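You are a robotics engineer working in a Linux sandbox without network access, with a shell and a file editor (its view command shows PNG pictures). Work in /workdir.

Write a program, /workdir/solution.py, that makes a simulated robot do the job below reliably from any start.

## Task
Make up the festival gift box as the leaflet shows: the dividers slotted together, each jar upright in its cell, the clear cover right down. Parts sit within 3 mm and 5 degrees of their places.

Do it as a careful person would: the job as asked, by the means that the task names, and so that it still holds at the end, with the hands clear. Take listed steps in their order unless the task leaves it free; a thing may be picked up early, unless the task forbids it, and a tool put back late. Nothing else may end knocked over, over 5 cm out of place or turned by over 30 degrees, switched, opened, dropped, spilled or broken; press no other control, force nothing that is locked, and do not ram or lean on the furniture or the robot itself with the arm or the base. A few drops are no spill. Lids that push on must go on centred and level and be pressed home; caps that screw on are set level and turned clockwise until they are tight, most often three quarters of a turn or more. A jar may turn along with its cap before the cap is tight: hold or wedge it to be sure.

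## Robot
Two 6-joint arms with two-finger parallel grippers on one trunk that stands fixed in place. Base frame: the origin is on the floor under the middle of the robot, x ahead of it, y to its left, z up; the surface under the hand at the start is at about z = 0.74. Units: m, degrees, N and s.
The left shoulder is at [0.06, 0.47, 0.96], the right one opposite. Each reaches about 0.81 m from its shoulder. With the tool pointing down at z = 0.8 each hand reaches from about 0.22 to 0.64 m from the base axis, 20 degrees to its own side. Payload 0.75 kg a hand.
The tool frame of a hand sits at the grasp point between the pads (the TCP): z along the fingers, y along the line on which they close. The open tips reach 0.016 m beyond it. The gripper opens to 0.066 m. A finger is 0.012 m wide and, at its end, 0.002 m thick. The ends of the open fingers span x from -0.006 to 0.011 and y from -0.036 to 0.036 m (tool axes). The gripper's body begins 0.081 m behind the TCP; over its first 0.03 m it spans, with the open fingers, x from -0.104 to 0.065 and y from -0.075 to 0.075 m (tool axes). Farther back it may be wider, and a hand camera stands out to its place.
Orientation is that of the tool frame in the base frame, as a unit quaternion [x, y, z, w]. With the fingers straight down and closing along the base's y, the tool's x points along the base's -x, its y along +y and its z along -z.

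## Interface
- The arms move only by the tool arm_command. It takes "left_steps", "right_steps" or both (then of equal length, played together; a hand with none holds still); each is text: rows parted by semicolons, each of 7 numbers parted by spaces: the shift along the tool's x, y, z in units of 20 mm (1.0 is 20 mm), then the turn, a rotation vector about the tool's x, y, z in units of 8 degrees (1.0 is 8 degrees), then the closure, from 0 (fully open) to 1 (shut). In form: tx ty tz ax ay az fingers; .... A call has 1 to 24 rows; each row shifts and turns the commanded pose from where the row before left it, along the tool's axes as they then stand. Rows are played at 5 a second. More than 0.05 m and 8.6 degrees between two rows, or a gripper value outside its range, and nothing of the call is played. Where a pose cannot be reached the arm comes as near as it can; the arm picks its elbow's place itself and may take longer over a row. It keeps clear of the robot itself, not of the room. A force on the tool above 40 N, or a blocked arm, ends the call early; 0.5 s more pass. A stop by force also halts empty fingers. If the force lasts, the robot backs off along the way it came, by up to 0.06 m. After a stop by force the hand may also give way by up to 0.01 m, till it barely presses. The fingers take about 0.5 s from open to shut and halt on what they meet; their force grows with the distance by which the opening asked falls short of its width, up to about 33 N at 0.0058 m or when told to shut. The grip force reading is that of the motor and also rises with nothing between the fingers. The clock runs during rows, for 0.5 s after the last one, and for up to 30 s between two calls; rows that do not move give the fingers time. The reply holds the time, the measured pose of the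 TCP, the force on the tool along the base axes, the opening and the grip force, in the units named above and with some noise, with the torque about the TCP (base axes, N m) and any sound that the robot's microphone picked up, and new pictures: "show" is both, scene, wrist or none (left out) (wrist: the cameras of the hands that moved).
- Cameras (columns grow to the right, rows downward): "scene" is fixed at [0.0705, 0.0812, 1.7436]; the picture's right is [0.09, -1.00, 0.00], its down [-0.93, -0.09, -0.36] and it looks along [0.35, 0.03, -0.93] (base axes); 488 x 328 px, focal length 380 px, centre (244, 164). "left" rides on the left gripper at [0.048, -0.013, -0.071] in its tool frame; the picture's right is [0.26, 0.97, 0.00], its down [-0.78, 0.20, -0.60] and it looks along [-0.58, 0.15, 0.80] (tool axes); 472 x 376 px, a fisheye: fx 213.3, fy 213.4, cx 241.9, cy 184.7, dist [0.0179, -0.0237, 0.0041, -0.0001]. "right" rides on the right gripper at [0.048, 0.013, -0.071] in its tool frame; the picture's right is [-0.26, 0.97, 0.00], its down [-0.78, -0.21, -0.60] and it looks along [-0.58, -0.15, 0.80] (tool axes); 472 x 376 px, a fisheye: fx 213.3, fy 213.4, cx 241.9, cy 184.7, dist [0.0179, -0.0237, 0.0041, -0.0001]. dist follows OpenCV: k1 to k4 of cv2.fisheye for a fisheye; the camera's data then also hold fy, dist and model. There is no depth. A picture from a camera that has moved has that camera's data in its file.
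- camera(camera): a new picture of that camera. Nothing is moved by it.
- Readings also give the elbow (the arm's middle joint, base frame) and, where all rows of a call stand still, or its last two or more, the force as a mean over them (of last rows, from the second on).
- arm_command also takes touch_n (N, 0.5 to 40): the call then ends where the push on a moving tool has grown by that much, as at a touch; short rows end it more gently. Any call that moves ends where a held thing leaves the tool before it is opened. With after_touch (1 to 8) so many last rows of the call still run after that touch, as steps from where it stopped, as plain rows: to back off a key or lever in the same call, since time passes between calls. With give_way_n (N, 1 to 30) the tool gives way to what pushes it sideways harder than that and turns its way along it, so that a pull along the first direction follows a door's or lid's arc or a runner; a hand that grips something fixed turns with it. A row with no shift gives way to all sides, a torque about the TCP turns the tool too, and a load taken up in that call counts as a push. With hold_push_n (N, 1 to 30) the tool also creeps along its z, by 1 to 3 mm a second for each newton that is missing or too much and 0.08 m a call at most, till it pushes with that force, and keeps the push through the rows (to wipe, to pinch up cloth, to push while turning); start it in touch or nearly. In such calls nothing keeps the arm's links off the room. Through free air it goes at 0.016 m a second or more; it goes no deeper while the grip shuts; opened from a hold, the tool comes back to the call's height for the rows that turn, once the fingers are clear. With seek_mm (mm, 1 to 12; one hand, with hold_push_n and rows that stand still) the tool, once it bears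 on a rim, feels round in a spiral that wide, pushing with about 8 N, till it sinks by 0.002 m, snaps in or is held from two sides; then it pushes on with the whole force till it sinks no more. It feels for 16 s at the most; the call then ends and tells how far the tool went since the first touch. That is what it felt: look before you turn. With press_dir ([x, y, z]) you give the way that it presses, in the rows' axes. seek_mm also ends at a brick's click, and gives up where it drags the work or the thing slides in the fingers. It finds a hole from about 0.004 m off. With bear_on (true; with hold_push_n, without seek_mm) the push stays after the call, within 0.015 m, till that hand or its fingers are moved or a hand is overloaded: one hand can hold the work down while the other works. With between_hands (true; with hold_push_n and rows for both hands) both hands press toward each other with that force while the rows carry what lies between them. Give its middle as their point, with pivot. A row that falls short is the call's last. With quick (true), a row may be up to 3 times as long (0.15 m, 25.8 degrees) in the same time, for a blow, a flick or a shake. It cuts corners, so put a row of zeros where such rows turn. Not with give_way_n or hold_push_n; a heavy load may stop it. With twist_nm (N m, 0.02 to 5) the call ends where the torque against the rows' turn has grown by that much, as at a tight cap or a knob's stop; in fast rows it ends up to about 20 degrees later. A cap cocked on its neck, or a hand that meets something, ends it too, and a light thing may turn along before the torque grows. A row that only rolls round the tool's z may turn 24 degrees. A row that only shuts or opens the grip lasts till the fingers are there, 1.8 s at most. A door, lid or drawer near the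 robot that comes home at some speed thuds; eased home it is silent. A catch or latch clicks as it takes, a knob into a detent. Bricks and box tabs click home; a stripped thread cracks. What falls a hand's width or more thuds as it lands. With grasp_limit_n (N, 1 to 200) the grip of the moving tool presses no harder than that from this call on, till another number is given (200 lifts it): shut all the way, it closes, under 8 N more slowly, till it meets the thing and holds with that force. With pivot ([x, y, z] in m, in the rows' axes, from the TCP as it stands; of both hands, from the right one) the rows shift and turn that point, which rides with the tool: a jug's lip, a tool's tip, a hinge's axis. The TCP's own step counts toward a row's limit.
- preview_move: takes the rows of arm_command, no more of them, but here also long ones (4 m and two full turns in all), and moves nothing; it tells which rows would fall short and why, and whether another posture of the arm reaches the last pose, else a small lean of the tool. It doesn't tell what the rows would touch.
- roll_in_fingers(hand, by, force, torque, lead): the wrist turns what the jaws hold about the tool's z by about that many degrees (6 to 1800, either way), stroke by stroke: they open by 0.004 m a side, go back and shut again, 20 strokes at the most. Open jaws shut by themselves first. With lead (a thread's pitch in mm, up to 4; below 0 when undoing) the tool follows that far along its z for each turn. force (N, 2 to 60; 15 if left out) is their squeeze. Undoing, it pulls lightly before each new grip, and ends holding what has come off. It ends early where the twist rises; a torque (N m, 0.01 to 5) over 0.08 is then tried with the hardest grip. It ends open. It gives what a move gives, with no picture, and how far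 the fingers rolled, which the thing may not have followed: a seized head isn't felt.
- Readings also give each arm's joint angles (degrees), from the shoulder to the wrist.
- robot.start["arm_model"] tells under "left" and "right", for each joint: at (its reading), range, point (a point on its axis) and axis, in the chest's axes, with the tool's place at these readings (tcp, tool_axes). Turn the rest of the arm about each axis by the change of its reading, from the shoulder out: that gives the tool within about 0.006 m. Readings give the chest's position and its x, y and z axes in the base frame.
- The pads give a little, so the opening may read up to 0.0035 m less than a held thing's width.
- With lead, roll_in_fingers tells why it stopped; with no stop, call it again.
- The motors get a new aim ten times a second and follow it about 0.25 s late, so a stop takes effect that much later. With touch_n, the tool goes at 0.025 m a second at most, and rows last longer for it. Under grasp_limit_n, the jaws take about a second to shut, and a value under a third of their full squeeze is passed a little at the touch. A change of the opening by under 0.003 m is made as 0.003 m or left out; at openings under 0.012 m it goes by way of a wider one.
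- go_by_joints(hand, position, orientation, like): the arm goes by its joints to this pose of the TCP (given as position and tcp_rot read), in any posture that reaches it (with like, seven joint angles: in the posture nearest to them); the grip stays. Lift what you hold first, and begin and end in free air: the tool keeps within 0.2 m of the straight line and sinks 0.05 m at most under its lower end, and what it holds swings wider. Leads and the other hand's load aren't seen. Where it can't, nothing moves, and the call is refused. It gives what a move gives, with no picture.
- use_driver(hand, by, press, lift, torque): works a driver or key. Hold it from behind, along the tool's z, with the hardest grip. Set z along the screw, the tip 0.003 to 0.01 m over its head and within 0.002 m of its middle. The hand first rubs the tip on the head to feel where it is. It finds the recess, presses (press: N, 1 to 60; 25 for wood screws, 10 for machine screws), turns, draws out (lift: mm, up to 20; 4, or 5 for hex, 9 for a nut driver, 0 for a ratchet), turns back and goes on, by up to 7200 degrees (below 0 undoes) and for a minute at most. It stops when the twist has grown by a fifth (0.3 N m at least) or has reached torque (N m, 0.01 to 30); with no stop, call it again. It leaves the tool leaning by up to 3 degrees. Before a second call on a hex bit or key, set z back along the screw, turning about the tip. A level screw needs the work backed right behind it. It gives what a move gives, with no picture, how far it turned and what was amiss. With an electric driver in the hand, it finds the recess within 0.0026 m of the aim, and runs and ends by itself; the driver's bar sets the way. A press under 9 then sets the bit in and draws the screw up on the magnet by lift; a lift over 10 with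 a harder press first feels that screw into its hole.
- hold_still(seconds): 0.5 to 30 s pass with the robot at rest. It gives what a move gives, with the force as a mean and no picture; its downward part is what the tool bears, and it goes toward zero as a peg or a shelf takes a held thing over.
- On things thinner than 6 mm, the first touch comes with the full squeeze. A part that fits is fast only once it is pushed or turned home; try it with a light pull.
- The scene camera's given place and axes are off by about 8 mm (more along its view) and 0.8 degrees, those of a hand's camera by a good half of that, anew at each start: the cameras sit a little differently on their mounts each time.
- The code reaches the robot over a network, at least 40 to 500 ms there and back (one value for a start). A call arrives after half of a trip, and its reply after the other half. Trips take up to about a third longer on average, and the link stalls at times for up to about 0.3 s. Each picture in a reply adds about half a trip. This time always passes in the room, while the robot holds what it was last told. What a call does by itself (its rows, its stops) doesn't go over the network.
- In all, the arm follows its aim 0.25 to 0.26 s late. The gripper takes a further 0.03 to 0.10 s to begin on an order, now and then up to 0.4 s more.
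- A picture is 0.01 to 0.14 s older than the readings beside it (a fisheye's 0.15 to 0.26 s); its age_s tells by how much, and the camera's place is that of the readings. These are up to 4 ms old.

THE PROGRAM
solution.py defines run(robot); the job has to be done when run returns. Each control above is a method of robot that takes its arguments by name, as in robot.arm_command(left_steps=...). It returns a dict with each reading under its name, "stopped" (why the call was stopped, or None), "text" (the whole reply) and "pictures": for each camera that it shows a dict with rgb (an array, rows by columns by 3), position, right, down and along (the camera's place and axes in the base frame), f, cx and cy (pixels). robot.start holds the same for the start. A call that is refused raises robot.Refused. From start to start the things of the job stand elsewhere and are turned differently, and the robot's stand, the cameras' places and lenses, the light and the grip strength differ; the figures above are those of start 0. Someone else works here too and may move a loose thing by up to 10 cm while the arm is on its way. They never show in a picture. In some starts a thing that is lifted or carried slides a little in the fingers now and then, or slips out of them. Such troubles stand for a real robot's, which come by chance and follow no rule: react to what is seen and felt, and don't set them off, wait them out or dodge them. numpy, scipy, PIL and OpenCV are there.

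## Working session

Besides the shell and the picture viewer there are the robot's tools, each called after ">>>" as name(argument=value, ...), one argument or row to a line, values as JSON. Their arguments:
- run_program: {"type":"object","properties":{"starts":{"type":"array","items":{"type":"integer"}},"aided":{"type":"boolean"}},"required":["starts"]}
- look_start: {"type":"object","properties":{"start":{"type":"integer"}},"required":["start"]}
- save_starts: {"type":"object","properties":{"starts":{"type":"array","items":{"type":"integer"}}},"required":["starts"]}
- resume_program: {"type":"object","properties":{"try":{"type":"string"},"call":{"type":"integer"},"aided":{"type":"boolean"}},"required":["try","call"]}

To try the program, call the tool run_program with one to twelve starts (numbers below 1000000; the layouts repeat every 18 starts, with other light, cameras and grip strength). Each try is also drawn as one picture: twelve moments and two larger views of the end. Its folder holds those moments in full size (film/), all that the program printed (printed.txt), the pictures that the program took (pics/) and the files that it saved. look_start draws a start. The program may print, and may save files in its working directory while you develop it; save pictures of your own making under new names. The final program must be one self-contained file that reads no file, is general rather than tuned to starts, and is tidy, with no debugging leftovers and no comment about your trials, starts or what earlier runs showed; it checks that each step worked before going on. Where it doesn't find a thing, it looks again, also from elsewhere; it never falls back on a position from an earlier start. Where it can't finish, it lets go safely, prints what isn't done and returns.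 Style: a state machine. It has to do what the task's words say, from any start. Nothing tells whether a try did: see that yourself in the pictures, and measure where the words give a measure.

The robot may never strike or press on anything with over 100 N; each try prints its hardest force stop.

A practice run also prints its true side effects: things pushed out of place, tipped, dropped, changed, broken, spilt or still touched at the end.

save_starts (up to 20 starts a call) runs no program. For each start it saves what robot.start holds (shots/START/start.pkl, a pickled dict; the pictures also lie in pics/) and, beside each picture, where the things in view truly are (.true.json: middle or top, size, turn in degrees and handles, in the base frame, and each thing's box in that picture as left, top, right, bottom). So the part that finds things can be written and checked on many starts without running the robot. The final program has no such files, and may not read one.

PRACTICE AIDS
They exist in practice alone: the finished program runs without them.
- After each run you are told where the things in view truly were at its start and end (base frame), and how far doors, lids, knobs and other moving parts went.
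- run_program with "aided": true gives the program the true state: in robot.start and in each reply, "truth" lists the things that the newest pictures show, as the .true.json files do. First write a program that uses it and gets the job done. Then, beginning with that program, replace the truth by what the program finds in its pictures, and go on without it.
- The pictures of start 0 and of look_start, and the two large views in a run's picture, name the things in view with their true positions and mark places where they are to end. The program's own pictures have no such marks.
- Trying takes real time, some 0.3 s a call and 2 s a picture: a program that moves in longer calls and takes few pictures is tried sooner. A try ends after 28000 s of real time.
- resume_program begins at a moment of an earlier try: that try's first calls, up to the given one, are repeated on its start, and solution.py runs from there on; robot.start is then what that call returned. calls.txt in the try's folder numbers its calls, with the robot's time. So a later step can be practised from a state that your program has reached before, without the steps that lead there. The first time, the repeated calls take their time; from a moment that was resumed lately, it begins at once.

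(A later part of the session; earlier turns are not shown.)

View /workdir/v/a.png

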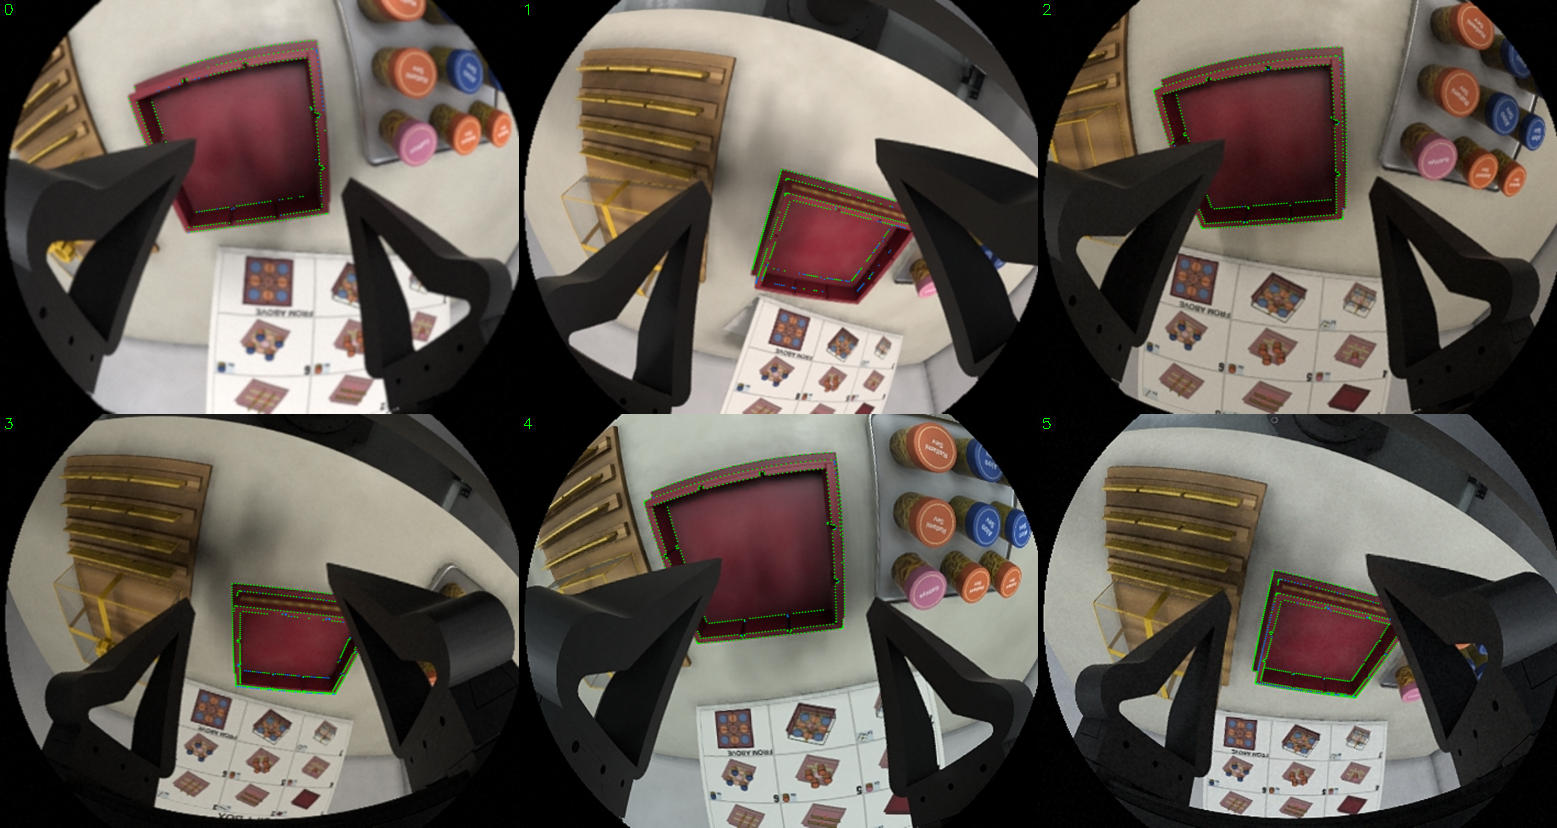

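```bash
cd /workdir; ls; ls src runs v | head -100; cat src/10_geometry.py src/20_view.py src/30_things.py
```

```text
a1.py
base0.py
build.py
c1.py
crop.py
dv.py
g1.pkl
g1.py
g2.pkl
g2.py
kin.py
lib.py
mont.py
pics
runs
sheet.py
shots
solution.py
src
start0
v
vis0.py
runs:
002_start1
003_start0
004_start0
005_start0
006_start0
007_start0
008_start0
008_start13
008_start4

src:
10_geometry.py
20_view.py
30_things.py

v:
a.png
b.png
c.png
left0.png
left1.png
right0.png
right1.png
scene0.png
scene1.png
import cv2
import numpy as np
from scipy.spatial.transform import Rotation

MM = 1e-3
DEG = np.pi / 180
TABLE_Z = 0.74
UP = np.array([0.0, 0.0, 1.0])


# ---------------------------------------------------------------- poses

def rot(vector):
    return cv2.Rodrigues(np.asarray(vector, float))[0]


def rotvec(matrix):
    return Rotation.from_matrix(matrix).as_rotvec()


def pose(position=(0, 0, 0), rotation=None):
    out = np.eye(4)
    out[:3, 3] = position
    if rotation is not None:
        out[:3, :3] = rotation
    return out


def flat(x, y, z=0.0, yaw=0.0):
    """A level pose."""
    return pose((x, y, z), rot(UP * yaw))


def inv(t):
    return pose(-t[:3, :3].T @ t[:3, 3], t[:3, :3].T)


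def apply(t, points):
    return np.asarray(points, float) @ t[:3, :3].T + t[:3, 3]


def to_pose(six):
    return pose(six[:3], rot(six[3:]))


def to_six(t):
    return np.r_[t[:3, 3], rotvec(t[:3, :3])]


def yaw_of(t):
    return np.arctan2(t[1, 0], t[0, 0])


def wrap(angle, period=2 * np.pi):
    return (angle + period / 2) % period - period / 2


def unit(v):
    return v / (np.linalg.norm(v, axis=-1, keepdims=True) + 1e-12)


def ramp(x, zero, one):
    return np.clip((x - zero) / (one - zero), 0, 1)


def hand_down(heading=0.0, lean=0.0):
    """Fingers down with the camera looking towards heading; lean brings the wrist to the camera's side."""
    return rot(UP * heading) @ np.diag([-1.0, 1.0, -1.0]) @ rot([0, -lean, 0])


# ---------------------------------------------------------------- pictures

# Hue (degrees, in log chromaticity against the table's colour), its half width, and the saturation range.
PAINTS = {
    "red": (11, 17, 0.22, 9.0),
    "pink": (33, 14, 0.25, 0.9),
    "orange": (-33, 14, 0.40, 9.0),
    "wood": (-60, 24, 0.16, 9.0),
    "gold": (-82, 14, 0.42, 9.0),
    "blue": (122, 24, 0.28, 9.0),
}


class View:
    """One picture with its lens and soft colour masks."""

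    def __init__(self, picture, white=None):
        self.rgb = picture["rgb"].astype(np.float32)
        self.height, self.width = self.rgb.shape[:2]
        self.focal = np.array([picture["f"], picture.get("fy", picture["f"])])
        self.centre = np.array([picture["cx"], picture["cy"]]) - 0.5
        self.dist = picture.get("dist")
        u, _, vt = np.linalg.svd(np.array([picture["right"], picture["down"], picture["along"]]).T)
        self.read_pose = pose(picture["position"], u @ vt)
        self.soft = cv2.GaussianBlur(self.rgb, (0, 0), 0.6)
        self.white = self.table_colour() if white is None else white
        log = np.log((self.soft + 4) / (self.white + 4))
        a, b = log[..., 0] - log[..., 1], log[..., 2] - log[..., 1]
        self.hue, self.saturation = np.degrees(np.arctan2(b, a)), np.hypot(a, b)
        self.value = (self.soft / self.white).max(-1)
        self.masks = {}
        self.open = self.unhidden()

    def pixels(self, points):
        """Camera-frame points to pixels."""
        if self.dist is None:
            return points[..., :2] / np.maximum(points[..., 2:], 1e-3) * self.focal + self.centre
        r = np.maximum(np.hypot(points[..., 0], points[..., 1]), 1e-9)
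        theta = np.minimum(np.arctan2(r, points[..., 2]), 1.6)
        return points[..., :2] * (theta * self.stretch(theta) / r)[..., None] * self.focal + self.centre

    def rays(self, pixels):
        m = (np.asarray(pixels, float) - self.centre) / self.focal
        if self.dist is None:
            return unit(np.concatenate([m, np.ones_like(m[..., :1])], -1))
        theta = radius = np.maximum(np.linalg.norm(m, axis=-1), 1e-9)
        for _ in range(6):
            theta = radius / self.stretch(theta)
        return np.concatenate([m * (np.sin(theta) / radius)[..., None], np.cos(theta)[..., None]], -1)

    def stretch(self, theta):
        k, t2 = self.dist, theta * theta
        return 1 + t2 * (k[0] + t2 * (k[1] + t2 * (k[2] + t2 * k[3])))

    def grid(self):
        return np.stack(np.meshgrid(np.arange(self.width), np.arange(self.height)), -1)

    def table_colour(self):
        """The commonest bright, nearly grey colour where the table should be."""
        rays = self.rays(self.grid()[::3, ::3]) @ self.read_pose[:3, :3].T
        eye = self.read_pose[:3, 3]
        spots = eye + rays * ((TABLE_Z - eye[2]) / np.minimum(rays[..., 2], -1e-3))[..., None]
        colours = self.soft[::3, ::3][(np.abs(spots[..., 0] - 0.47) < 0.17) & (np.abs(spots[..., 1]) < 0.55)]
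        colours = colours[np.ptp(colours, axis=1) < 0.3 * colours[:, 1]]
        colours = colours[colours[:, 1] > 0.65 * np.percentile(colours[:, 1], 90)]
        return np.median(colours, axis=0)

    def unhidden(self):
        """1 where the picture shows the room, 0 on the black fingers and outside the lens' circle."""
        if self.dist is None:
            return np.ones(self.rgb.shape[:2], np.float32)
        grid = self.grid()
        dark = (self.value < 0.42) & (self.saturation < 0.3) | (self.value < 0.06)
        dark &= grid[..., 1] > 95
        dark = cv2.morphologyEx(dark.astype(np.uint8), cv2.MORPH_OPEN, np.ones((3, 3), np.uint8))
        outside = np.linalg.norm(grid - np.array([self.width, self.height]) / 2, axis=-1) > 0.478 * self.width
        return (1 - np.maximum(dark, outside)).astype(np.float32)

    def mask(self, paint):
        if paint not in self.masks:
            hue, spread, low, high = PAINTS[paint]
            self.masks[paint] = (ramp(np.abs(wrap(self.hue - hue, 360)), spread + 4, spread - 4)
                                 * ramp(self.saturation, 0.7 * low, 1.3 * low)
                                 * (self.saturation < high) * (self.value > 0.06)).astype(np.float32)
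        return self.masks[paint]

    @staticmethod
    def sample(image, pixels):
        """Bilinear samples; zero outside the picture."""
        count = pixels.size // 2
        padded = np.zeros((max(1, -(-count // 1024)) * 1024, 2), np.float32)
        padded[:count] = pixels.reshape(-1, 2)
        out = cv2.remap(image, padded.reshape(-1, 1024, 2), None, cv2.INTER_LINEAR)
        return out.reshape((-1,) + image.shape[2:])[:count].reshape(pixels.shape[:-1] + image.shape[2:])

    def across(self, points, tangents):
        """Pixels of camera-frame points, and the picture's normals to their tangents."""
        at = self.pixels(points)
        along = unit(self.pixels(points + 1e-4 * tangents) - at)
        return at, np.c_[-along[:, 1], along[:, 0]]

    def profiles(self, image, at, normals, offsets):
        along = np.c_[normals[:, 1], -normals[:, 0]][:, None]
        line = at[:, None] + offsets[None, :, None] * normals[:, None]
        return sum(self.sample(image, line + k * along) for k in (-1, 0, 1)) / 3


# ---------------------------------------------------------------- fitting models to edges

def best_peaks(strength, merit, offsets, reach):
    """For each profile the sub-pixel offset of its best peak, and whether it has one."""
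    peak = np.zeros(strength.shape, bool)
    peak[:, 1:-1] = (strength[:, 1:-1] >= strength[:, :-2]) & (strength[:, 1:-1] > strength[:, 2:])
    score = peak * merit * (np.abs(offsets) <= reach) * np.exp(-0.5 * (offsets / (0.7 * reach)) ** 2)
    rows, k = np.arange(len(score)), np.clip(score.argmax(1), 1, len(offsets) - 2)
    a, b, c = strength[rows, k - 1], strength[rows, k], strength[rows, k + 1]
    step = offsets[1] - offsets[0]
    return offsets[k] + step / 2 * (a - c) / np.minimum(a - 2 * b + c, -1e-6), score[rows, k] > 0


def find_steps(view, at, normals, reach, suits, clear=True):
    """Looks along the normals for colour steps. suits(sides) rates each place, where sides(image) gives
    the image's values just before and just behind it."""
    offsets = np.arange(-np.ceil(reach) - 3, np.ceil(reach) + 3.1, 0.5)
    colour = view.profiles(view.rgb, at, normals, offsets)
    slope = np.linalg.norm(colour[:, 2:] - colour[:, :-2], axis=-1)
    slope = (slope[:, 2:-4] + 2 * slope[:, 3:-3] + slope[:, 4:-2]) / 4

    def sides(image):
        values = view.profiles(image, at, normals, offsets)
        return values[:, :-8], values[:, 8:]

    merit = np.sqrt(slope) * (slope > 3.5) * suits(sides)
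    if clear:
        merit *= np.minimum(*sides(view.open)) > 0.7
    return best_peaks(slope, merit, offsets[4:-4], reach)


def find_lines(view, image, at, normals, reach, half_width, least):
    """Looks along the normals for thin bright lines of the image."""
    gap = int(round(2 * half_width))
    offsets = np.arange(-np.ceil(reach) - 1 - gap / 2, np.ceil(reach) + 1.1 + gap / 2, 0.5)
    values = view.profiles(image, at, normals, offsets)
    middle, before, behind = values[:, gap:-gap], values[:, :-2 * gap], values[:, 2 * gap:]
    height = middle - np.maximum(before, behind)
    seen = view.profiles(view.open, at, normals, offsets)
    merit = np.sqrt(np.maximum(height, 0)) * (height > least)
    merit *= np.minimum(seen[:, :-2 * gap], seen[:, 2 * gap:]) > 0.7
    return best_peaks(2 * middle - before - behind, merit, offsets[gap:-gap], reach)


class Matches:
    """Model points with the picture's edges that were found for them."""

    def __init__(self, view, points, at, normals, found, weights=1.0):
        shifts, good = found
        self.expected = int((view.sample(view.open, at) > 0.9).sum())
        self.points, self.normals = points[good], normals[good]
        self.targets = at[good] + shifts[good, None] * normals[good]
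        self.weights = (weights * np.ones(len(points)))[good]

    def __add__(self, other):
        for name in ("points", "normals", "targets", "weights"):
            setattr(self, name, np.concatenate([getattr(self, name), getattr(other, name)]))
        self.expected += other.expected
        return self

    def residuals(self, view, t):
        return ((view.pixels(apply(t, self.points)) - self.targets) * self.normals).sum(1)


class Fit:
    """A model's pose in the camera's frame, refined from a guess with a covariance.

    Corrections are shifts and turns in the model's own frame. `info` is what the picture alone tells."""

    def __init__(self, view, model, guess, covariance, reaches, start=None):
        prior = np.linalg.inv(covariance)
        self.six = np.zeros(6) if start is None else np.array(start, float)
        for reach in reaches:
            matches = model.match(view, guess @ to_pose(self.six), reach)
            scale = max(0.35, reach / 5)
            for _ in range(4):
                error = matches.residuals(view, guess @ to_pose(self.six))
                slopes = np.stack([matches.residuals(view, guess @ to_pose(self.six + step)) - error
                                   for step in np.eye(6) * 1e-6], 1) / 1e-6
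                weights = matches.weights / (1 + (error / scale) ** 2) / (2.5 * scale) ** 2
                self.info = slopes.T @ (slopes * weights[:, None])
                self.pull = self.info @ self.six - slopes.T @ (weights * error)
                self.six = np.linalg.solve(self.info + prior, self.pull)
        self.pose = guess @ to_pose(self.six)
        self.matches = matches
        self.errors = matches.residuals(view, self.pose)
        self.support = float(np.exp(-0.5 * (self.errors / 0.7) ** 2).sum())
        self.share = self.support / max(matches.expected, 1)
        self.surprise = float(self.six @ prior @ self.six)


def best_fit(view, model, guess, covariance, reaches, tries=1):
    """The best supported of several fits that begin at different places around the guess."""
    spread = np.linalg.cholesky(covariance)
    starts = np.random.RandomState(0).randn(tries, 6) @ spread.T * 0.8
    starts[0] = 0
    fits = [Fit(view, model, guess, covariance, reaches, start) for start in starts]
    return max(fits, key=lambda fit: fit.support - fit.surprise)


def spread(*sigmas):
    """A covariance from three sigmas in mm and three in degrees."""
    return np.diag((np.array(sigmas, float) * np.repeat([MM, DEG], 3)) ** 2)


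class Solid:
    """Blocks (low corner, high corner in mm, paint) whose visible edges are fitted to pictures.

    Blocks without paint only hide things."""

    def __init__(self, blocks, spacing=4.0):
        corners = np.array([block[:2] for block in blocks], float)
        self.low, self.high = corners.min(1) * MM, corners.max(1) * MM
        self.paints = np.array([block[2] for block in blocks] + [""])
        samples = []
        for low, high, paint in zip(self.low, self.high, self.paints):
            for axis in range(3 if paint else 0):
                count = int(np.ceil((high[axis] - low[axis]) / MM / spacing))
                count = count if count > 2 else count + 1
                for a in (low, high):
                    for b in (low, high):
                        row = np.zeros((count, 4))
                        row[:, axis] = np.linspace(low[axis], high[axis], count + 2)[1:-1]
                        row[:, (axis + 1) % 3], row[:, (axis + 2) % 3] = a[(axis + 1) % 3], b[(axis + 2) % 3]
                        row[:, 3] = axis
                        samples.append(row)
        samples = np.unique(np.vstack(samples).round(6), axis=0)
        self.points, self.tangents = samples[:, :3], np.eye(3)[samples[:, 3].astype(int)]

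    def cast(self, eye, rays):
        """Distance, paint and face axis of the first block that each ray meets."""
        inverse = (1 / np.where(np.abs(rays) < 1e-9, 1e-9, rays)).astype(np.float32).T[:, :, None]
        a = (self.low - eye).astype(np.float32).T[:, None] * inverse
        b = (self.high - eye).astype(np.float32).T[:, None] * inverse
        enter = np.minimum(a, b)
        first = enter.max(0)
        first[(first > np.maximum(a, b).min(0)) | (first < 0)] = 9
        rows, block = np.arange(len(rays)), first.argmin(1)
        distance = first[rows, block]
        return distance, np.where(distance < 9, block, -1), enter[:, rows, block].argmax(0)

    def match(self, view, t, reach):
        every = slice(None, None, 2 if reach > 4 else 1)
        points, tangents = self.points[every], self.tangents[every]
        at, normals = view.across(apply(t, points), tangents @ t[:3, :3].T)
        eye = inv(t)[:3, 3]
        distance = np.linalg.norm(points - eye, axis=1)
        keep = (np.abs(at - view.centre) < view.centre + reach).all(1)
        keep[keep] = self.cast(eye, unit(points[keep] - eye))[0] > distance[keep] - 0.3 * MM
        points, at, normals, distance = points[keep], at[keep], normals[keep], distance[keep]
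        (da, ba, fa), (db, bb, fb) = (self.cast(eye, view.rays(at + k * normals) @ t[:3, :3]) for k in (-1.2, 1.2))
        pa, pb = self.paints[ba], self.paints[bb]
        outline = pa != pb
        top_a = (fa == 2) & ((fb != 2) | (da < db - 8 * MM))
        top_b = (fb == 2) & ((fa != 2) | (db < da - 8 * MM))
        keep = outline | (top_a ^ top_b) & (pa != "") & (reach <= 8)
        keep &= np.minimum(da, db) > distance - 6 * MM
        keep &= ~((ba >= 0) & (pa == "") & (da < db)) & ~((bb >= 0) & (pb == "") & (db < da))
        front = np.where(pa == "", pb, np.where(pb == "", pa, np.where(da < db, pa, pb)))
        sign = np.where(outline, np.where(front == pa, 1, -1), np.where(top_a, 1, -1))[keep, None]
        weights = np.where(points[:, 2] > self.low[:, 2].min() + 7 * MM, 1.0, np.where(outline, 0.6, 0.15))[keep]
        outline, front = outline[keep, None], front[keep]

        def suits(sides):
            light_a, light_b = sides(view.value)
            merit = np.zeros(light_a.shape, np.float32)
            for paint in set(front):
                a, b = sides(view.mask(paint))
                rating = np.where(outline, ramp(sign * (a - b), 0.2, 0.7),
                                  (sign * (light_a - light_b) > 0.02) * ramp(np.minimum(a, b), 0.2, 0.6))
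                merit += rating * (front == paint)[:, None]
            return merit

        found = find_steps(view, at[keep], normals[keep], reach, suits)
        return Matches(view, points[keep], at[keep], normals[keep], found, weights)


# ---------------------------------------------------------------- the things (mm)

PLINTH, PLINTH_TOP = 94.0, 4.0
WALL_IN, GROOVE_END, WALL_OUT, RIM, FLOOR = 78.4, 82.3, 85.7, 35.0, 5.5
GROOVE_AT, GROOVE_WIDTH = 26.62, 4.1


def quarter_turns(blocks):
    out = []
    for k in range(4):
        turn = rot(UP * k * 90 * DEG).round()
        out += [(turn @ low, turn @ high, paint) for low, high, paint in blocks]
    return out


def box_blocks():
    a, b = GROOVE_AT - GROOVE_WIDTH / 2, GROOVE_AT + GROOVE_WIDTH / 2
    side = [((GROOVE_END, -WALL_OUT, PLINTH_TOP), (WALL_OUT, WALL_OUT, RIM), "red")]
    side += [((WALL_IN, y0, FLOOR), (GROOVE_END, y1, RIM - 0.3), "red")
             for y0, y1 in ((-GROOVE_END, -b), (-a, a), (b, WALL_IN))]
    return quarter_turns(side) + [((-PLINTH, -PLINTH, 0), (PLINTH, PLINTH, PLINTH_TOP), "red"),
                                  ((-GROOVE_END, -GROOVE_END, 1), (GROOVE_END, GROOVE_END, FLOOR), "red")]
```

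```bash
cd /workdir; cat kin.py; cat base0.py | tail -80; cat dv.py; cat g2.py; cat build.py; cat solution.py | tail -90
```

```text
import numpy as np
from scipy.spatial.transform import Rotation as Ro
def rot(v): return Ro.from_rotvec(v).as_matrix()
def logR(R): return Ro.from_matrix(R).as_rotvec()
def down(yaw, pitch=0):
    return Ro.from_euler('z', yaw, degrees=True).as_matrix() @ np.diag([-1., 1, -1]) @ Ro.from_euler('y', pitch, degrees=True).as_matrix()
class Kin:
    def __init__(s, m, chest=(0,0,0.96)):
        k=[0,1,3,4,5,6]
        s.q0=np.radians(np.array(m['at'])[k]); s.lim=np.radians(np.array(m['range'])[k])
        s.pt=np.array(m['point'])[k]+chest; s.ax=np.array(m['axis'])[k]; s.ax/=np.linalg.norm(s.ax,axis=1)[:,None]
        s.p0=np.array(m['tcp'])+chest; s.R0=Ro.from_matrix(np.array(m['tool_axes']).T).as_matrix()
    def fk(s,q):
        R=np.eye(3);t=np.zeros(3);A=[];P=[]
        for i in range(6):
            A.append(R@s.ax[i]);P.append(R@s.pt[i]+t)
            Ri=rot(s.ax[i]*(q[i]-s.q0[i]))
            t=t+R@(s.pt[i]-Ri@s.pt[i]);R=R@Ri
        p=R@s.p0+t;A=np.array(A);P=np.array(P)
        return p,R@s.R0,np.vstack([np.cross(A,p-P).T,A.T])
    def ik(s,p,R,q):
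        q=np.array(q,float)
        for _ in range(60):
            a,B,J=s.fk(q)
            e=np.r_[p-a,0.2*logR(R@B.T)];J=J*np.array([1,1,1,.2,.2,.2])[:,None]
            if np.linalg.norm(e)<1e-6:break
            d=np.linalg.solve(J.T@J+1e-6*np.eye(6),J.T@e)
            q=q+d*min(1,0.3/np.abs(d).max())
        return q,np.linalg.norm(e)
import numpy as np, pickle, sys
sys.path.insert(0,'/workdir')
import numpy as np
from scipy.spatial.transform import Rotation as Ro
def rot(v): return Ro.from_rotvec(v).as_matrix()
def logR(R): return Ro.from_matrix(R).as_rotvec()
def down(yaw, pitch=0):
    return Ro.from_euler('z', yaw, degrees=True).as_matrix() @ np.diag([-1., 1, -1]) @ Ro.from_euler('y', pitch, degrees=True).as_matrix()
class Kin:
    def __init__(s, m, chest=(0,0,0.96)):
        k=[0,1,3,4,5,6]
        s.q0=np.radians(np.array(m['at'])[k]); s.lim=np.radians(np.array(m['range'])[k])
        s.pt=np.array(m['point'])[k]+chest; s.ax=np.array(m['axis'])[k]; s.ax/=np.linalg.norm(s.ax,axis=1)[:,None]
        s.p0=np.array(m['tcp'])+chest; s.R0=Ro.from_matrix(np.array(m['tool_axes']).T).as_matrix()
    def fk(s,q):
        R=np.eye(3);t=np.zeros(3);A=[];P=[]
        for i in range(6):
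            A.append(R@s.ax[i]);P.append(R@s.pt[i]+t)
            Ri=rot(s.ax[i]*(q[i]-s.q0[i]))
            t=t+R@(s.pt[i]-Ri@s.pt[i]);R=R@Ri
        p=R@s.p0+t;A=np.array(A);P=np.array(P)
        return p,R@s.R0,np.vstack([np.cross(A,p-P).T,A.T])
    def ik(s,p,R,q):
        q=np.array(q,float)
        for _ in range(60):
            a,B,J=s.fk(q)
            e=np.r_[p-a,0.2*logR(R@B.T)];J=J*np.array([1,1,1,.2,.2,.2])[:,None]
            if np.linalg.norm(e)<1e-6:break
            d=np.linalg.solve(J.T@J+1e-6*np.eye(6),J.T@e)
            q=q+d*min(1,0.3/np.abs(d).max())
        return q,np.linalg.norm(e)
class Arm:
    def __init__(s, robot, side, log):
        s.r, s.side, s.log = robot, side, log
        s.k=Kin(robot.start['arm_model'][side])
        s.take(robot.start)
        s.cp, s.cR = s.p.copy(), s.R.copy()
        s.g = 0
        s.cq=s.q.copy()
    def take(s, d):
        s.p = np.array(d[s.side + '_position']); s.R = Ro.from_quat(d[s.side + '_tcp_rot']).as_matrix(); s.d = d
        s.q=np.radians(np.array(d[s.side+'_joint angles'])[[0,1,3,4,5,6]])
    def goq(s,q,**kw):
        p,R,_=s.k.fk(q); return s.go(p,R,**kw)
    def go(s, p, R, g=None, show=None, step=0.03, still=0, **kw):
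        if g is not None: s.g = g
        p = np.array(p, float)
        rv = Ro.from_matrix(s.cR.T @ R).as_rotvec()
        n = int(max(1, np.ceil(np.linalg.norm(p - s.cp) / step), np.ceil(np.degrees(np.linalg.norm(rv)) / 8)))
        rows = []
        Rk = s.cR
        for k in range(n):
            t = Rk.T @ (p - s.cp) / n / 0.02
            rows.append(list(t) + list(np.degrees(rv) / n / 8) + [s.g])
            Rk = Rk @ Ro.from_rotvec(rv / n).as_matrix()
        rows += [[0] * 6 + [s.g]] * still
        for i in range(0, len(rows), 24):
            a = {s.side + '_steps': '; '.join(' '.join('%.5f' % v for v in r) for r in rows[i:i + 24])}
            if show and i + 24 >= len(rows): a['show'] = show
            d = s.r.arm_command(**a, **kw)
        s.cp, s.cR = p, R
        s.take(d)
        s.cq,e=s.k.ik(p,R,s.q)
        qm,_=s.k.ik(s.p,s.R,s.q)
        s.log.append(dict(side=s.side, cp=p, cR=R, cq=s.cq, qm=qm, d=d))
        print(len(s.log), s.side[0], 'cq', np.degrees(s.cq).round(2), 'q-cq', np.degrees(qm-s.cq).round(2), 'e', ((s.p - p) * 1000).round(1), 'F', d[s.side + '_ft_force'], d['stopped'], 'IKFAIL' if e>1e-4 else '')
        return d

from lib import *
import pickle,json,time,glob
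from PIL import Image
from mont import mont
np.set_printoptions(suppress=True,precision=2,linewidth=170)
def big(v,sc=2): return cv2.resize(v.rgb.astype(np.uint8),None,fx=sc,fy=sc,interpolation=cv2.INTER_CUBIC)
def dots(im,px,col,sc=2,r=1):
    for q in (px+0.5)*sc-0.5:
        if np.abs(q).max()<1e4: cv2.circle(im,(int(round(q[0]*16)),int(round(q[1]*16))),int(r*12),col,-1,cv2.LINE_AA,4)
    return im
def show(v,fits,sc=2):
    im=big(v,sc)
    for f in fits if isinstance(fits,(list,tuple)) else [fits]:
        px=v.pixels(apply(f.pose,f.matches.points)); g=np.abs(f.errors)<0.8
        dots(im,px[g],(0,255,0),sc); dots(im,px[~g],(0,128,255),sc)
    return im
def truth(start,name):
    T={}
    for c in ['scene','left','right']:
        for t in json.load(open(f'/workdir/shots/{start%18}/pics/000_{c}.true.json'))['things']:
            if name in t['name']: T[tuple(t['centre'])]=t
    return [T[k] for k in sorted(T)]
from dv import *
box=Solid(box_blocks()); print(len(box.points))
out={};ims=[]
for st in (0,4,13):
    log,start=pickle.load(open(f'runs/008_start{st}/log.pkl','rb'))
    t=truth(st,'gift box')[0]; B=flat(*t['centre'][:2],0.74,t['yaw']*DEG)
    for side in ('left','right'):
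        white=View(start['pictures'][side]).white; corr=np.eye(4); res=[]
        t0=time.time()
        for l in log:
            if l['side']!=side or not l['d'].get('pictures'): continue
            v=View(l['d']['pictures'][side],white)
            f=best_fit(v,box,inv(v.read_pose)@B,spread(15,15,10,3,3,3),(30,20,12,8,4,2,2),tries=4)
            C=B@inv(f.pose); e=C@inv(v.read_pose)
            res.append((l,v.read_pose,f.pose,f.info,f.share,f.support))
            if st==4 and side=='left': print(st,side,round(f.share,2),round(f.support),(C[:3,3]-v.read_pose[:3,3])/MM,rotvec(e[:3,:3])/DEG,np.sqrt(np.diag(np.linalg.inv(f.info)))/np.repeat([MM,DEG],3))
            if len(res)==6: ims.append(show(v,f))
        print(st,side,np.array([r[4] for r in res]),time.time()-t0)
        out[st,side]=(res,B,start['arm_model'][side])
pickle.dump(out,open('g2.pkl','wb'))
mont(ims,'v/a.png',3,0.55)
import glob,sys
def source(): return ''.join(open(f).read() for f in sorted(glob.glob('/workdir/src/*.py')))
if __name__=='__main__':
    s=source(); open('/workdir/lib.py','w').write(s)
    if len(sys.argv)>1:
        for f in sys.argv[1:]:
            if f!='final': s+='\n\n'+open(f).read()
        open('/workdir/solution.py','w').write(s)
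import numpy as np, pickle, sys
sys.path.insert(0,'/workdir')
import numpy as np
from scipy.spatial.transform import Rotation as Ro
def rot(v): return Ro.from_rotvec(v).as_matrix()
def logR(R): return Ro.from_matrix(R).as_rotvec()
def down(yaw, pitch=0):
    return Ro.from_euler('z', yaw, degrees=True).as_matrix() @ np.diag([-1., 1, -1]) @ Ro.from_euler('y', pitch, degrees=True).as_matrix()
class Kin:
    def __init__(s, m, chest=(0,0,0.96)):
        k=[0,1,3,4,5,6]
        s.q0=np.radians(np.array(m['at'])[k]); s.lim=np.radians(np.array(m['range'])[k])
        s.pt=np.array(m['point'])[k]+chest; s.ax=np.array(m['axis'])[k]; s.ax/=np.linalg.norm(s.ax,axis=1)[:,None]
        s.p0=np.array(m['tcp'])+chest; s.R0=Ro.from_matrix(np.array(m['tool_axes']).T).as_matrix()
    def fk(s,q):
        R=np.eye(3);t=np.zeros(3);A=[];P=[]
        for i in range(6):
            A.append(R@s.ax[i]);P.append(R@s.pt[i]+t)
            Ri=rot(s.ax[i]*(q[i]-s.q0[i]))
            t=t+R@(s.pt[i]-Ri@s.pt[i]);R=R@Ri
        p=R@s.p0+t;A=np.array(A);P=np.array(P)
        return p,R@s.R0,np.vstack([np.cross(A,p-P).T,A.T])
    def ik(s,p,R,q):
        q=np.array(q,float)
        for _ in range(60):
            a,B,J=s.fk(q)
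            e=np.r_[p-a,0.2*logR(R@B.T)];J=J*np.array([1,1,1,.2,.2,.2])[:,None]
            if np.linalg.norm(e)<1e-6:break
            d=np.linalg.solve(J.T@J+1e-6*np.eye(6),J.T@e)
            q=q+d*min(1,0.3/np.abs(d).max())
        return q,np.linalg.norm(e)
class Arm:
    def __init__(s, robot, side, log):
        s.r, s.side, s.log = robot, side, log
        s.k=Kin(robot.start['arm_model'][side])
        s.take(robot.start)
        s.cp, s.cR = s.p.copy(), s.R.copy()
        s.g = 0
        s.cq=s.q.copy()
    def take(s, d):
        s.p = np.array(d[s.side + '_position']); s.R = Ro.from_quat(d[s.side + '_tcp_rot']).as_matrix(); s.d = d
        s.q=np.radians(np.array(d[s.side+'_joint angles'])[[0,1,3,4,5,6]])
    def goq(s,q,**kw):
        p,R,_=s.k.fk(q); return s.go(p,R,**kw)
    def go(s, p, R, g=None, show=None, step=0.03, still=0, **kw):
        if g is not None: s.g = g
        p = np.array(p, float)
        rv = Ro.from_matrix(s.cR.T @ R).as_rotvec()
        n = int(max(1, np.ceil(np.linalg.norm(p - s.cp) / step), np.ceil(np.degrees(np.linalg.norm(rv)) / 8)))
        rows = []
        Rk = s.cR
        for k in range(n):
            t = Rk.T @ (p - s.cp) / n / 0.02
            rows.append(list(t) + list(np.degrees(rv) / n / 8) + [s.g])
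            Rk = Rk @ Ro.from_rotvec(rv / n).as_matrix()
        rows += [[0] * 6 + [s.g]] * still
        for i in range(0, len(rows), 24):
            a = {s.side + '_steps': '; '.join(' '.join('%.5f' % v for v in r) for r in rows[i:i + 24])}
            if show and i + 24 >= len(rows): a['show'] = show
            d = s.r.arm_command(**a, **kw)
        s.cp, s.cR = p, R
        s.take(d)
        s.cq,e=s.k.ik(p,R,s.q)
        qm,_=s.k.ik(s.p,s.R,s.q)
        s.log.append(dict(side=s.side, cp=p, cR=R, cq=s.cq, qm=qm, d=d))
        print(len(s.log), s.side[0], 'cq', np.degrees(s.cq).round(2), 'q-cq', np.degrees(qm-s.cq).round(2), 'e', ((s.p - p) * 1000).round(1), 'F', d[s.side + '_ft_force'], d['stopped'], 'IKFAIL' if e>1e-4 else '')
        return d

def run(robot):
    np.set_printoptions(suppress=True, linewidth=200)
    log = []
    L, Rr = Arm(robot, 'left', log), Arm(robot, 'right', log)
    rs=np.random.RandomState(1)
    b=np.array([t for t in robot.start['truth'] if t['name']=='gift box'][0]['centre'])
    for A,O,sg in ((Rr,L,-1),(L,Rr,1)):
        O.go([0.28,-sg*0.33,0.97],down(0))
        n=0
        while n<22:
            p=np.array([rs.uniform(0.27,0.48),b[1]+sg*rs.uniform(0.0,0.2),rs.uniform(0.87,0.93)])
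            a=np.degrees(np.arctan2(b[1]-p[1],b[0]-p[0]))
            R=down(np.clip(a,-100,100)+rs.uniform(-30,30),rs.uniform(-20,5))
            w=p-0.2*R[:,2]
            if np.linalg.norm(w-[0.06,sg*0.47,0.96])>0.59: continue
            n+=1
            A.go(p,R,show='wrist',still=1)
            if n%6==0:
                A.go(p+[0.008,-0.006,0],R@rot([0,0,0.04]),show='wrist',still=1)
                A.go(p+[-0.008,0.006,0],R@rot([0,0,-0.04]),show='wrist',still=1)
    pickle.dump((log,robot.start), open('log.pkl', 'wb'))
```

View /workdir/start0/pics/000_scene.png

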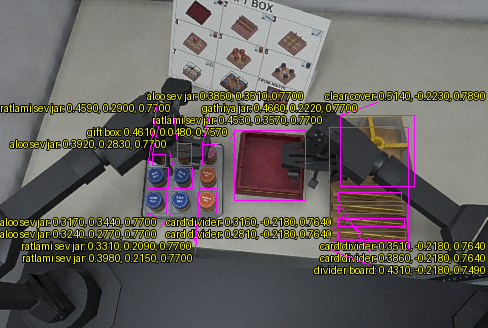

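```bash
cd /workdir; python3 mont.py v/a.png 2 1.6 shots/0/pics/000_left.png shots/0/pics/000_right.png shots/4/pics/000_left.png shots/4/pics/000_right.png; cat mont.py crop.py; cat shots/0/pics/000_right.true.json | head -c 2500
```

```text
import sys, numpy as np, cv2
from PIL import Image
def mont(files, out, cols=3, scale=1.0, labels=None):
    ims=[np.array(Image.open(f).convert('RGB')) if isinstance(f,str) else f for f in files]
    ims=[cv2.resize(i,None,fx=scale,fy=scale,interpolation=cv2.INTER_CUBIC if scale>=1 else cv2.INTER_AREA) for i in ims]
    h=max(i.shape[0] for i in ims); w=max(i.shape[1] for i in ims)
    rows=(len(ims)+cols-1)//cols
    S=np.zeros((rows*h,cols*w,3),np.uint8)
    for i,im in enumerate(ims):
        im=im.copy()
        lab=labels[i] if labels else (files[i].split('/')[-1][:-4] if isinstance(files[i],str) else str(i))
        cv2.putText(im,str(lab),(3,14),0,0.5,(0,255,0),1)
        S[(i//cols)*h:(i//cols)*h+im.shape[0],(i%cols)*w:(i%cols)*w+im.shape[1]]=im
    Image.fromarray(S).save(out)
if __name__=='__main__':
    mont(sys.argv[4:],sys.argv[1],int(sys.argv[2]),float(sys.argv[3]))
import sys, numpy as np, cv2
from PIL import Image
from mont import mont
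# crop.py out cols scale file:x0,y0,x1,y1 ...
ims=[];labs=[]
for a in sys.argv[4:]:
    f,b=a.split(':'); x0,y0,x1,y1=map(int,b.split(','))
    ims.append(np.array(Image.open(f).convert('RGB'))[y0:y1,x0:x1]); labs.append(a.split('/')[-1])
mont(ims,sys.argv[1],int(sys.argv[2]),float(sys.argv[3]),labs)
{"time_s": 0.0, "things": [{"name": "gift box", "centre": [0.461, 0.048, 0.757], "size": [0.188, 0.188, 0.035], "yaw": -90.0, "tilt": 0, "foot_top_z": [0.74, 0.775], "box": [251, 71, 398, 222]}, {"name": "card divider", "centre": [0.281, -0.218, 0.764], "size": [0.163, 0.003, 0.028], "yaw": -90.0, "tilt": 0, "foot_top_z": [0.75, 0.778], "box": [69, 55, 165, 104]}, {"name": "card divider", "centre": [0.316, -0.218, 0.764], "size": [0.163, 0.003, 0.028], "yaw": -90.0, "tilt": 0, "foot_top_z": [0.75, 0.778], "box": [77, 82, 172, 124]}, {"name": "card divider", "centre": [0.351, -0.218, 0.764], "size": [0.163, 0.003, 0.028], "yaw": -90.0, "tilt": 180, "foot_top_z": [0.75, 0.778], "box": [85, 108, 180, 144]}, {"name": "card divider", "centre": [0.386, -0.218, 0.764], "size": [0.163, 0.003, 0.028], "yaw": -90.0, "tilt": 180, "foot_top_z": [0.75, 0.778], "box": [95, 132, 188, 164]}, {"name": "aloo sev jar", "centre": [0.392, 0.283, 0.77], "size": [0.045, 0.045, 0.052], "yaw": -109.0, "tilt": 0, "foot_top_z": [0.744, 0.796], "box": [435, 82, 477, 133]}, {"name": "ratlami sev jar", "centre": [0.453, 0.357, 0.77], "size": [0.045, 0.045, 0.052], "yaw": -72.0, "tilt": 0, "foot_top_z": [0.744, 0.796], "box": [456, 120, 481, 159]}, {"name": "aloo sev jar", "centre": [0.317, 0.344, 0.77], "size": [0.045, 0.045, 0.052], "yaw": -85.0, "tilt": 0, "foot_top_z": [0.744, 0.796]}, {"name": "ratlami sev jar", "centre": [0.331, 0.209, 0.77], "size": [0.045, 0.045, 0.052], "yaw": -98.0, "tilt": 0, "foot_top_z":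 [0.744, 0.796], "box": [395, 31, 458, 97]}, {"name": "gathiya jar", "centre": [0.466, 0.222, 0.77], "size": [0.045, 0.045, 0.052], "yaw": -61.0, "tilt": 0, "foot_top_z": [0.744, 0.796], "box": [411, 133, 446, 152]}, {"name": "ratlami sev jar", "centre": [0.459, 0.29, 0.77], "size": [0.045, 0.045, 0.052], "yaw": -74.0, "tilt": 0, "foot_top_z": [0.744, 0.796], "box": [435, 125, 470, 160]}, {"name": "aloo sev jar", "centre": [0.324, 0.277, 0.77], "size": [0.045, 0.045, 0.052], "yaw": -87.0, "tilt": 0, "foot_top_z": [0.744, 0.796], "box": [433, 38, 469, 91]}, {"name": "ratlami sev jar", "centre": [0.398, 0.215, 0.77], "size": [0.045, 0.045, 0.052], "yaw": -100.0, "tilt": 0, "foot_top_z": [0.744, 0.796], "box": [406, 88, 454, 137]}, {"name": "aloo sev jar", "centre": [0.385, 0.351, 0.77], "size": [0.045, 0.045, 0.052], "yaw": -63.0, "tilt": 0, "foot_top_z": [0.744, 0.796], "box": [458, 84, 476, 119]}, {"name": "clear cover", "centre": [0.514, -0.223, 0.789], "size": [0.18, 0.18,
```

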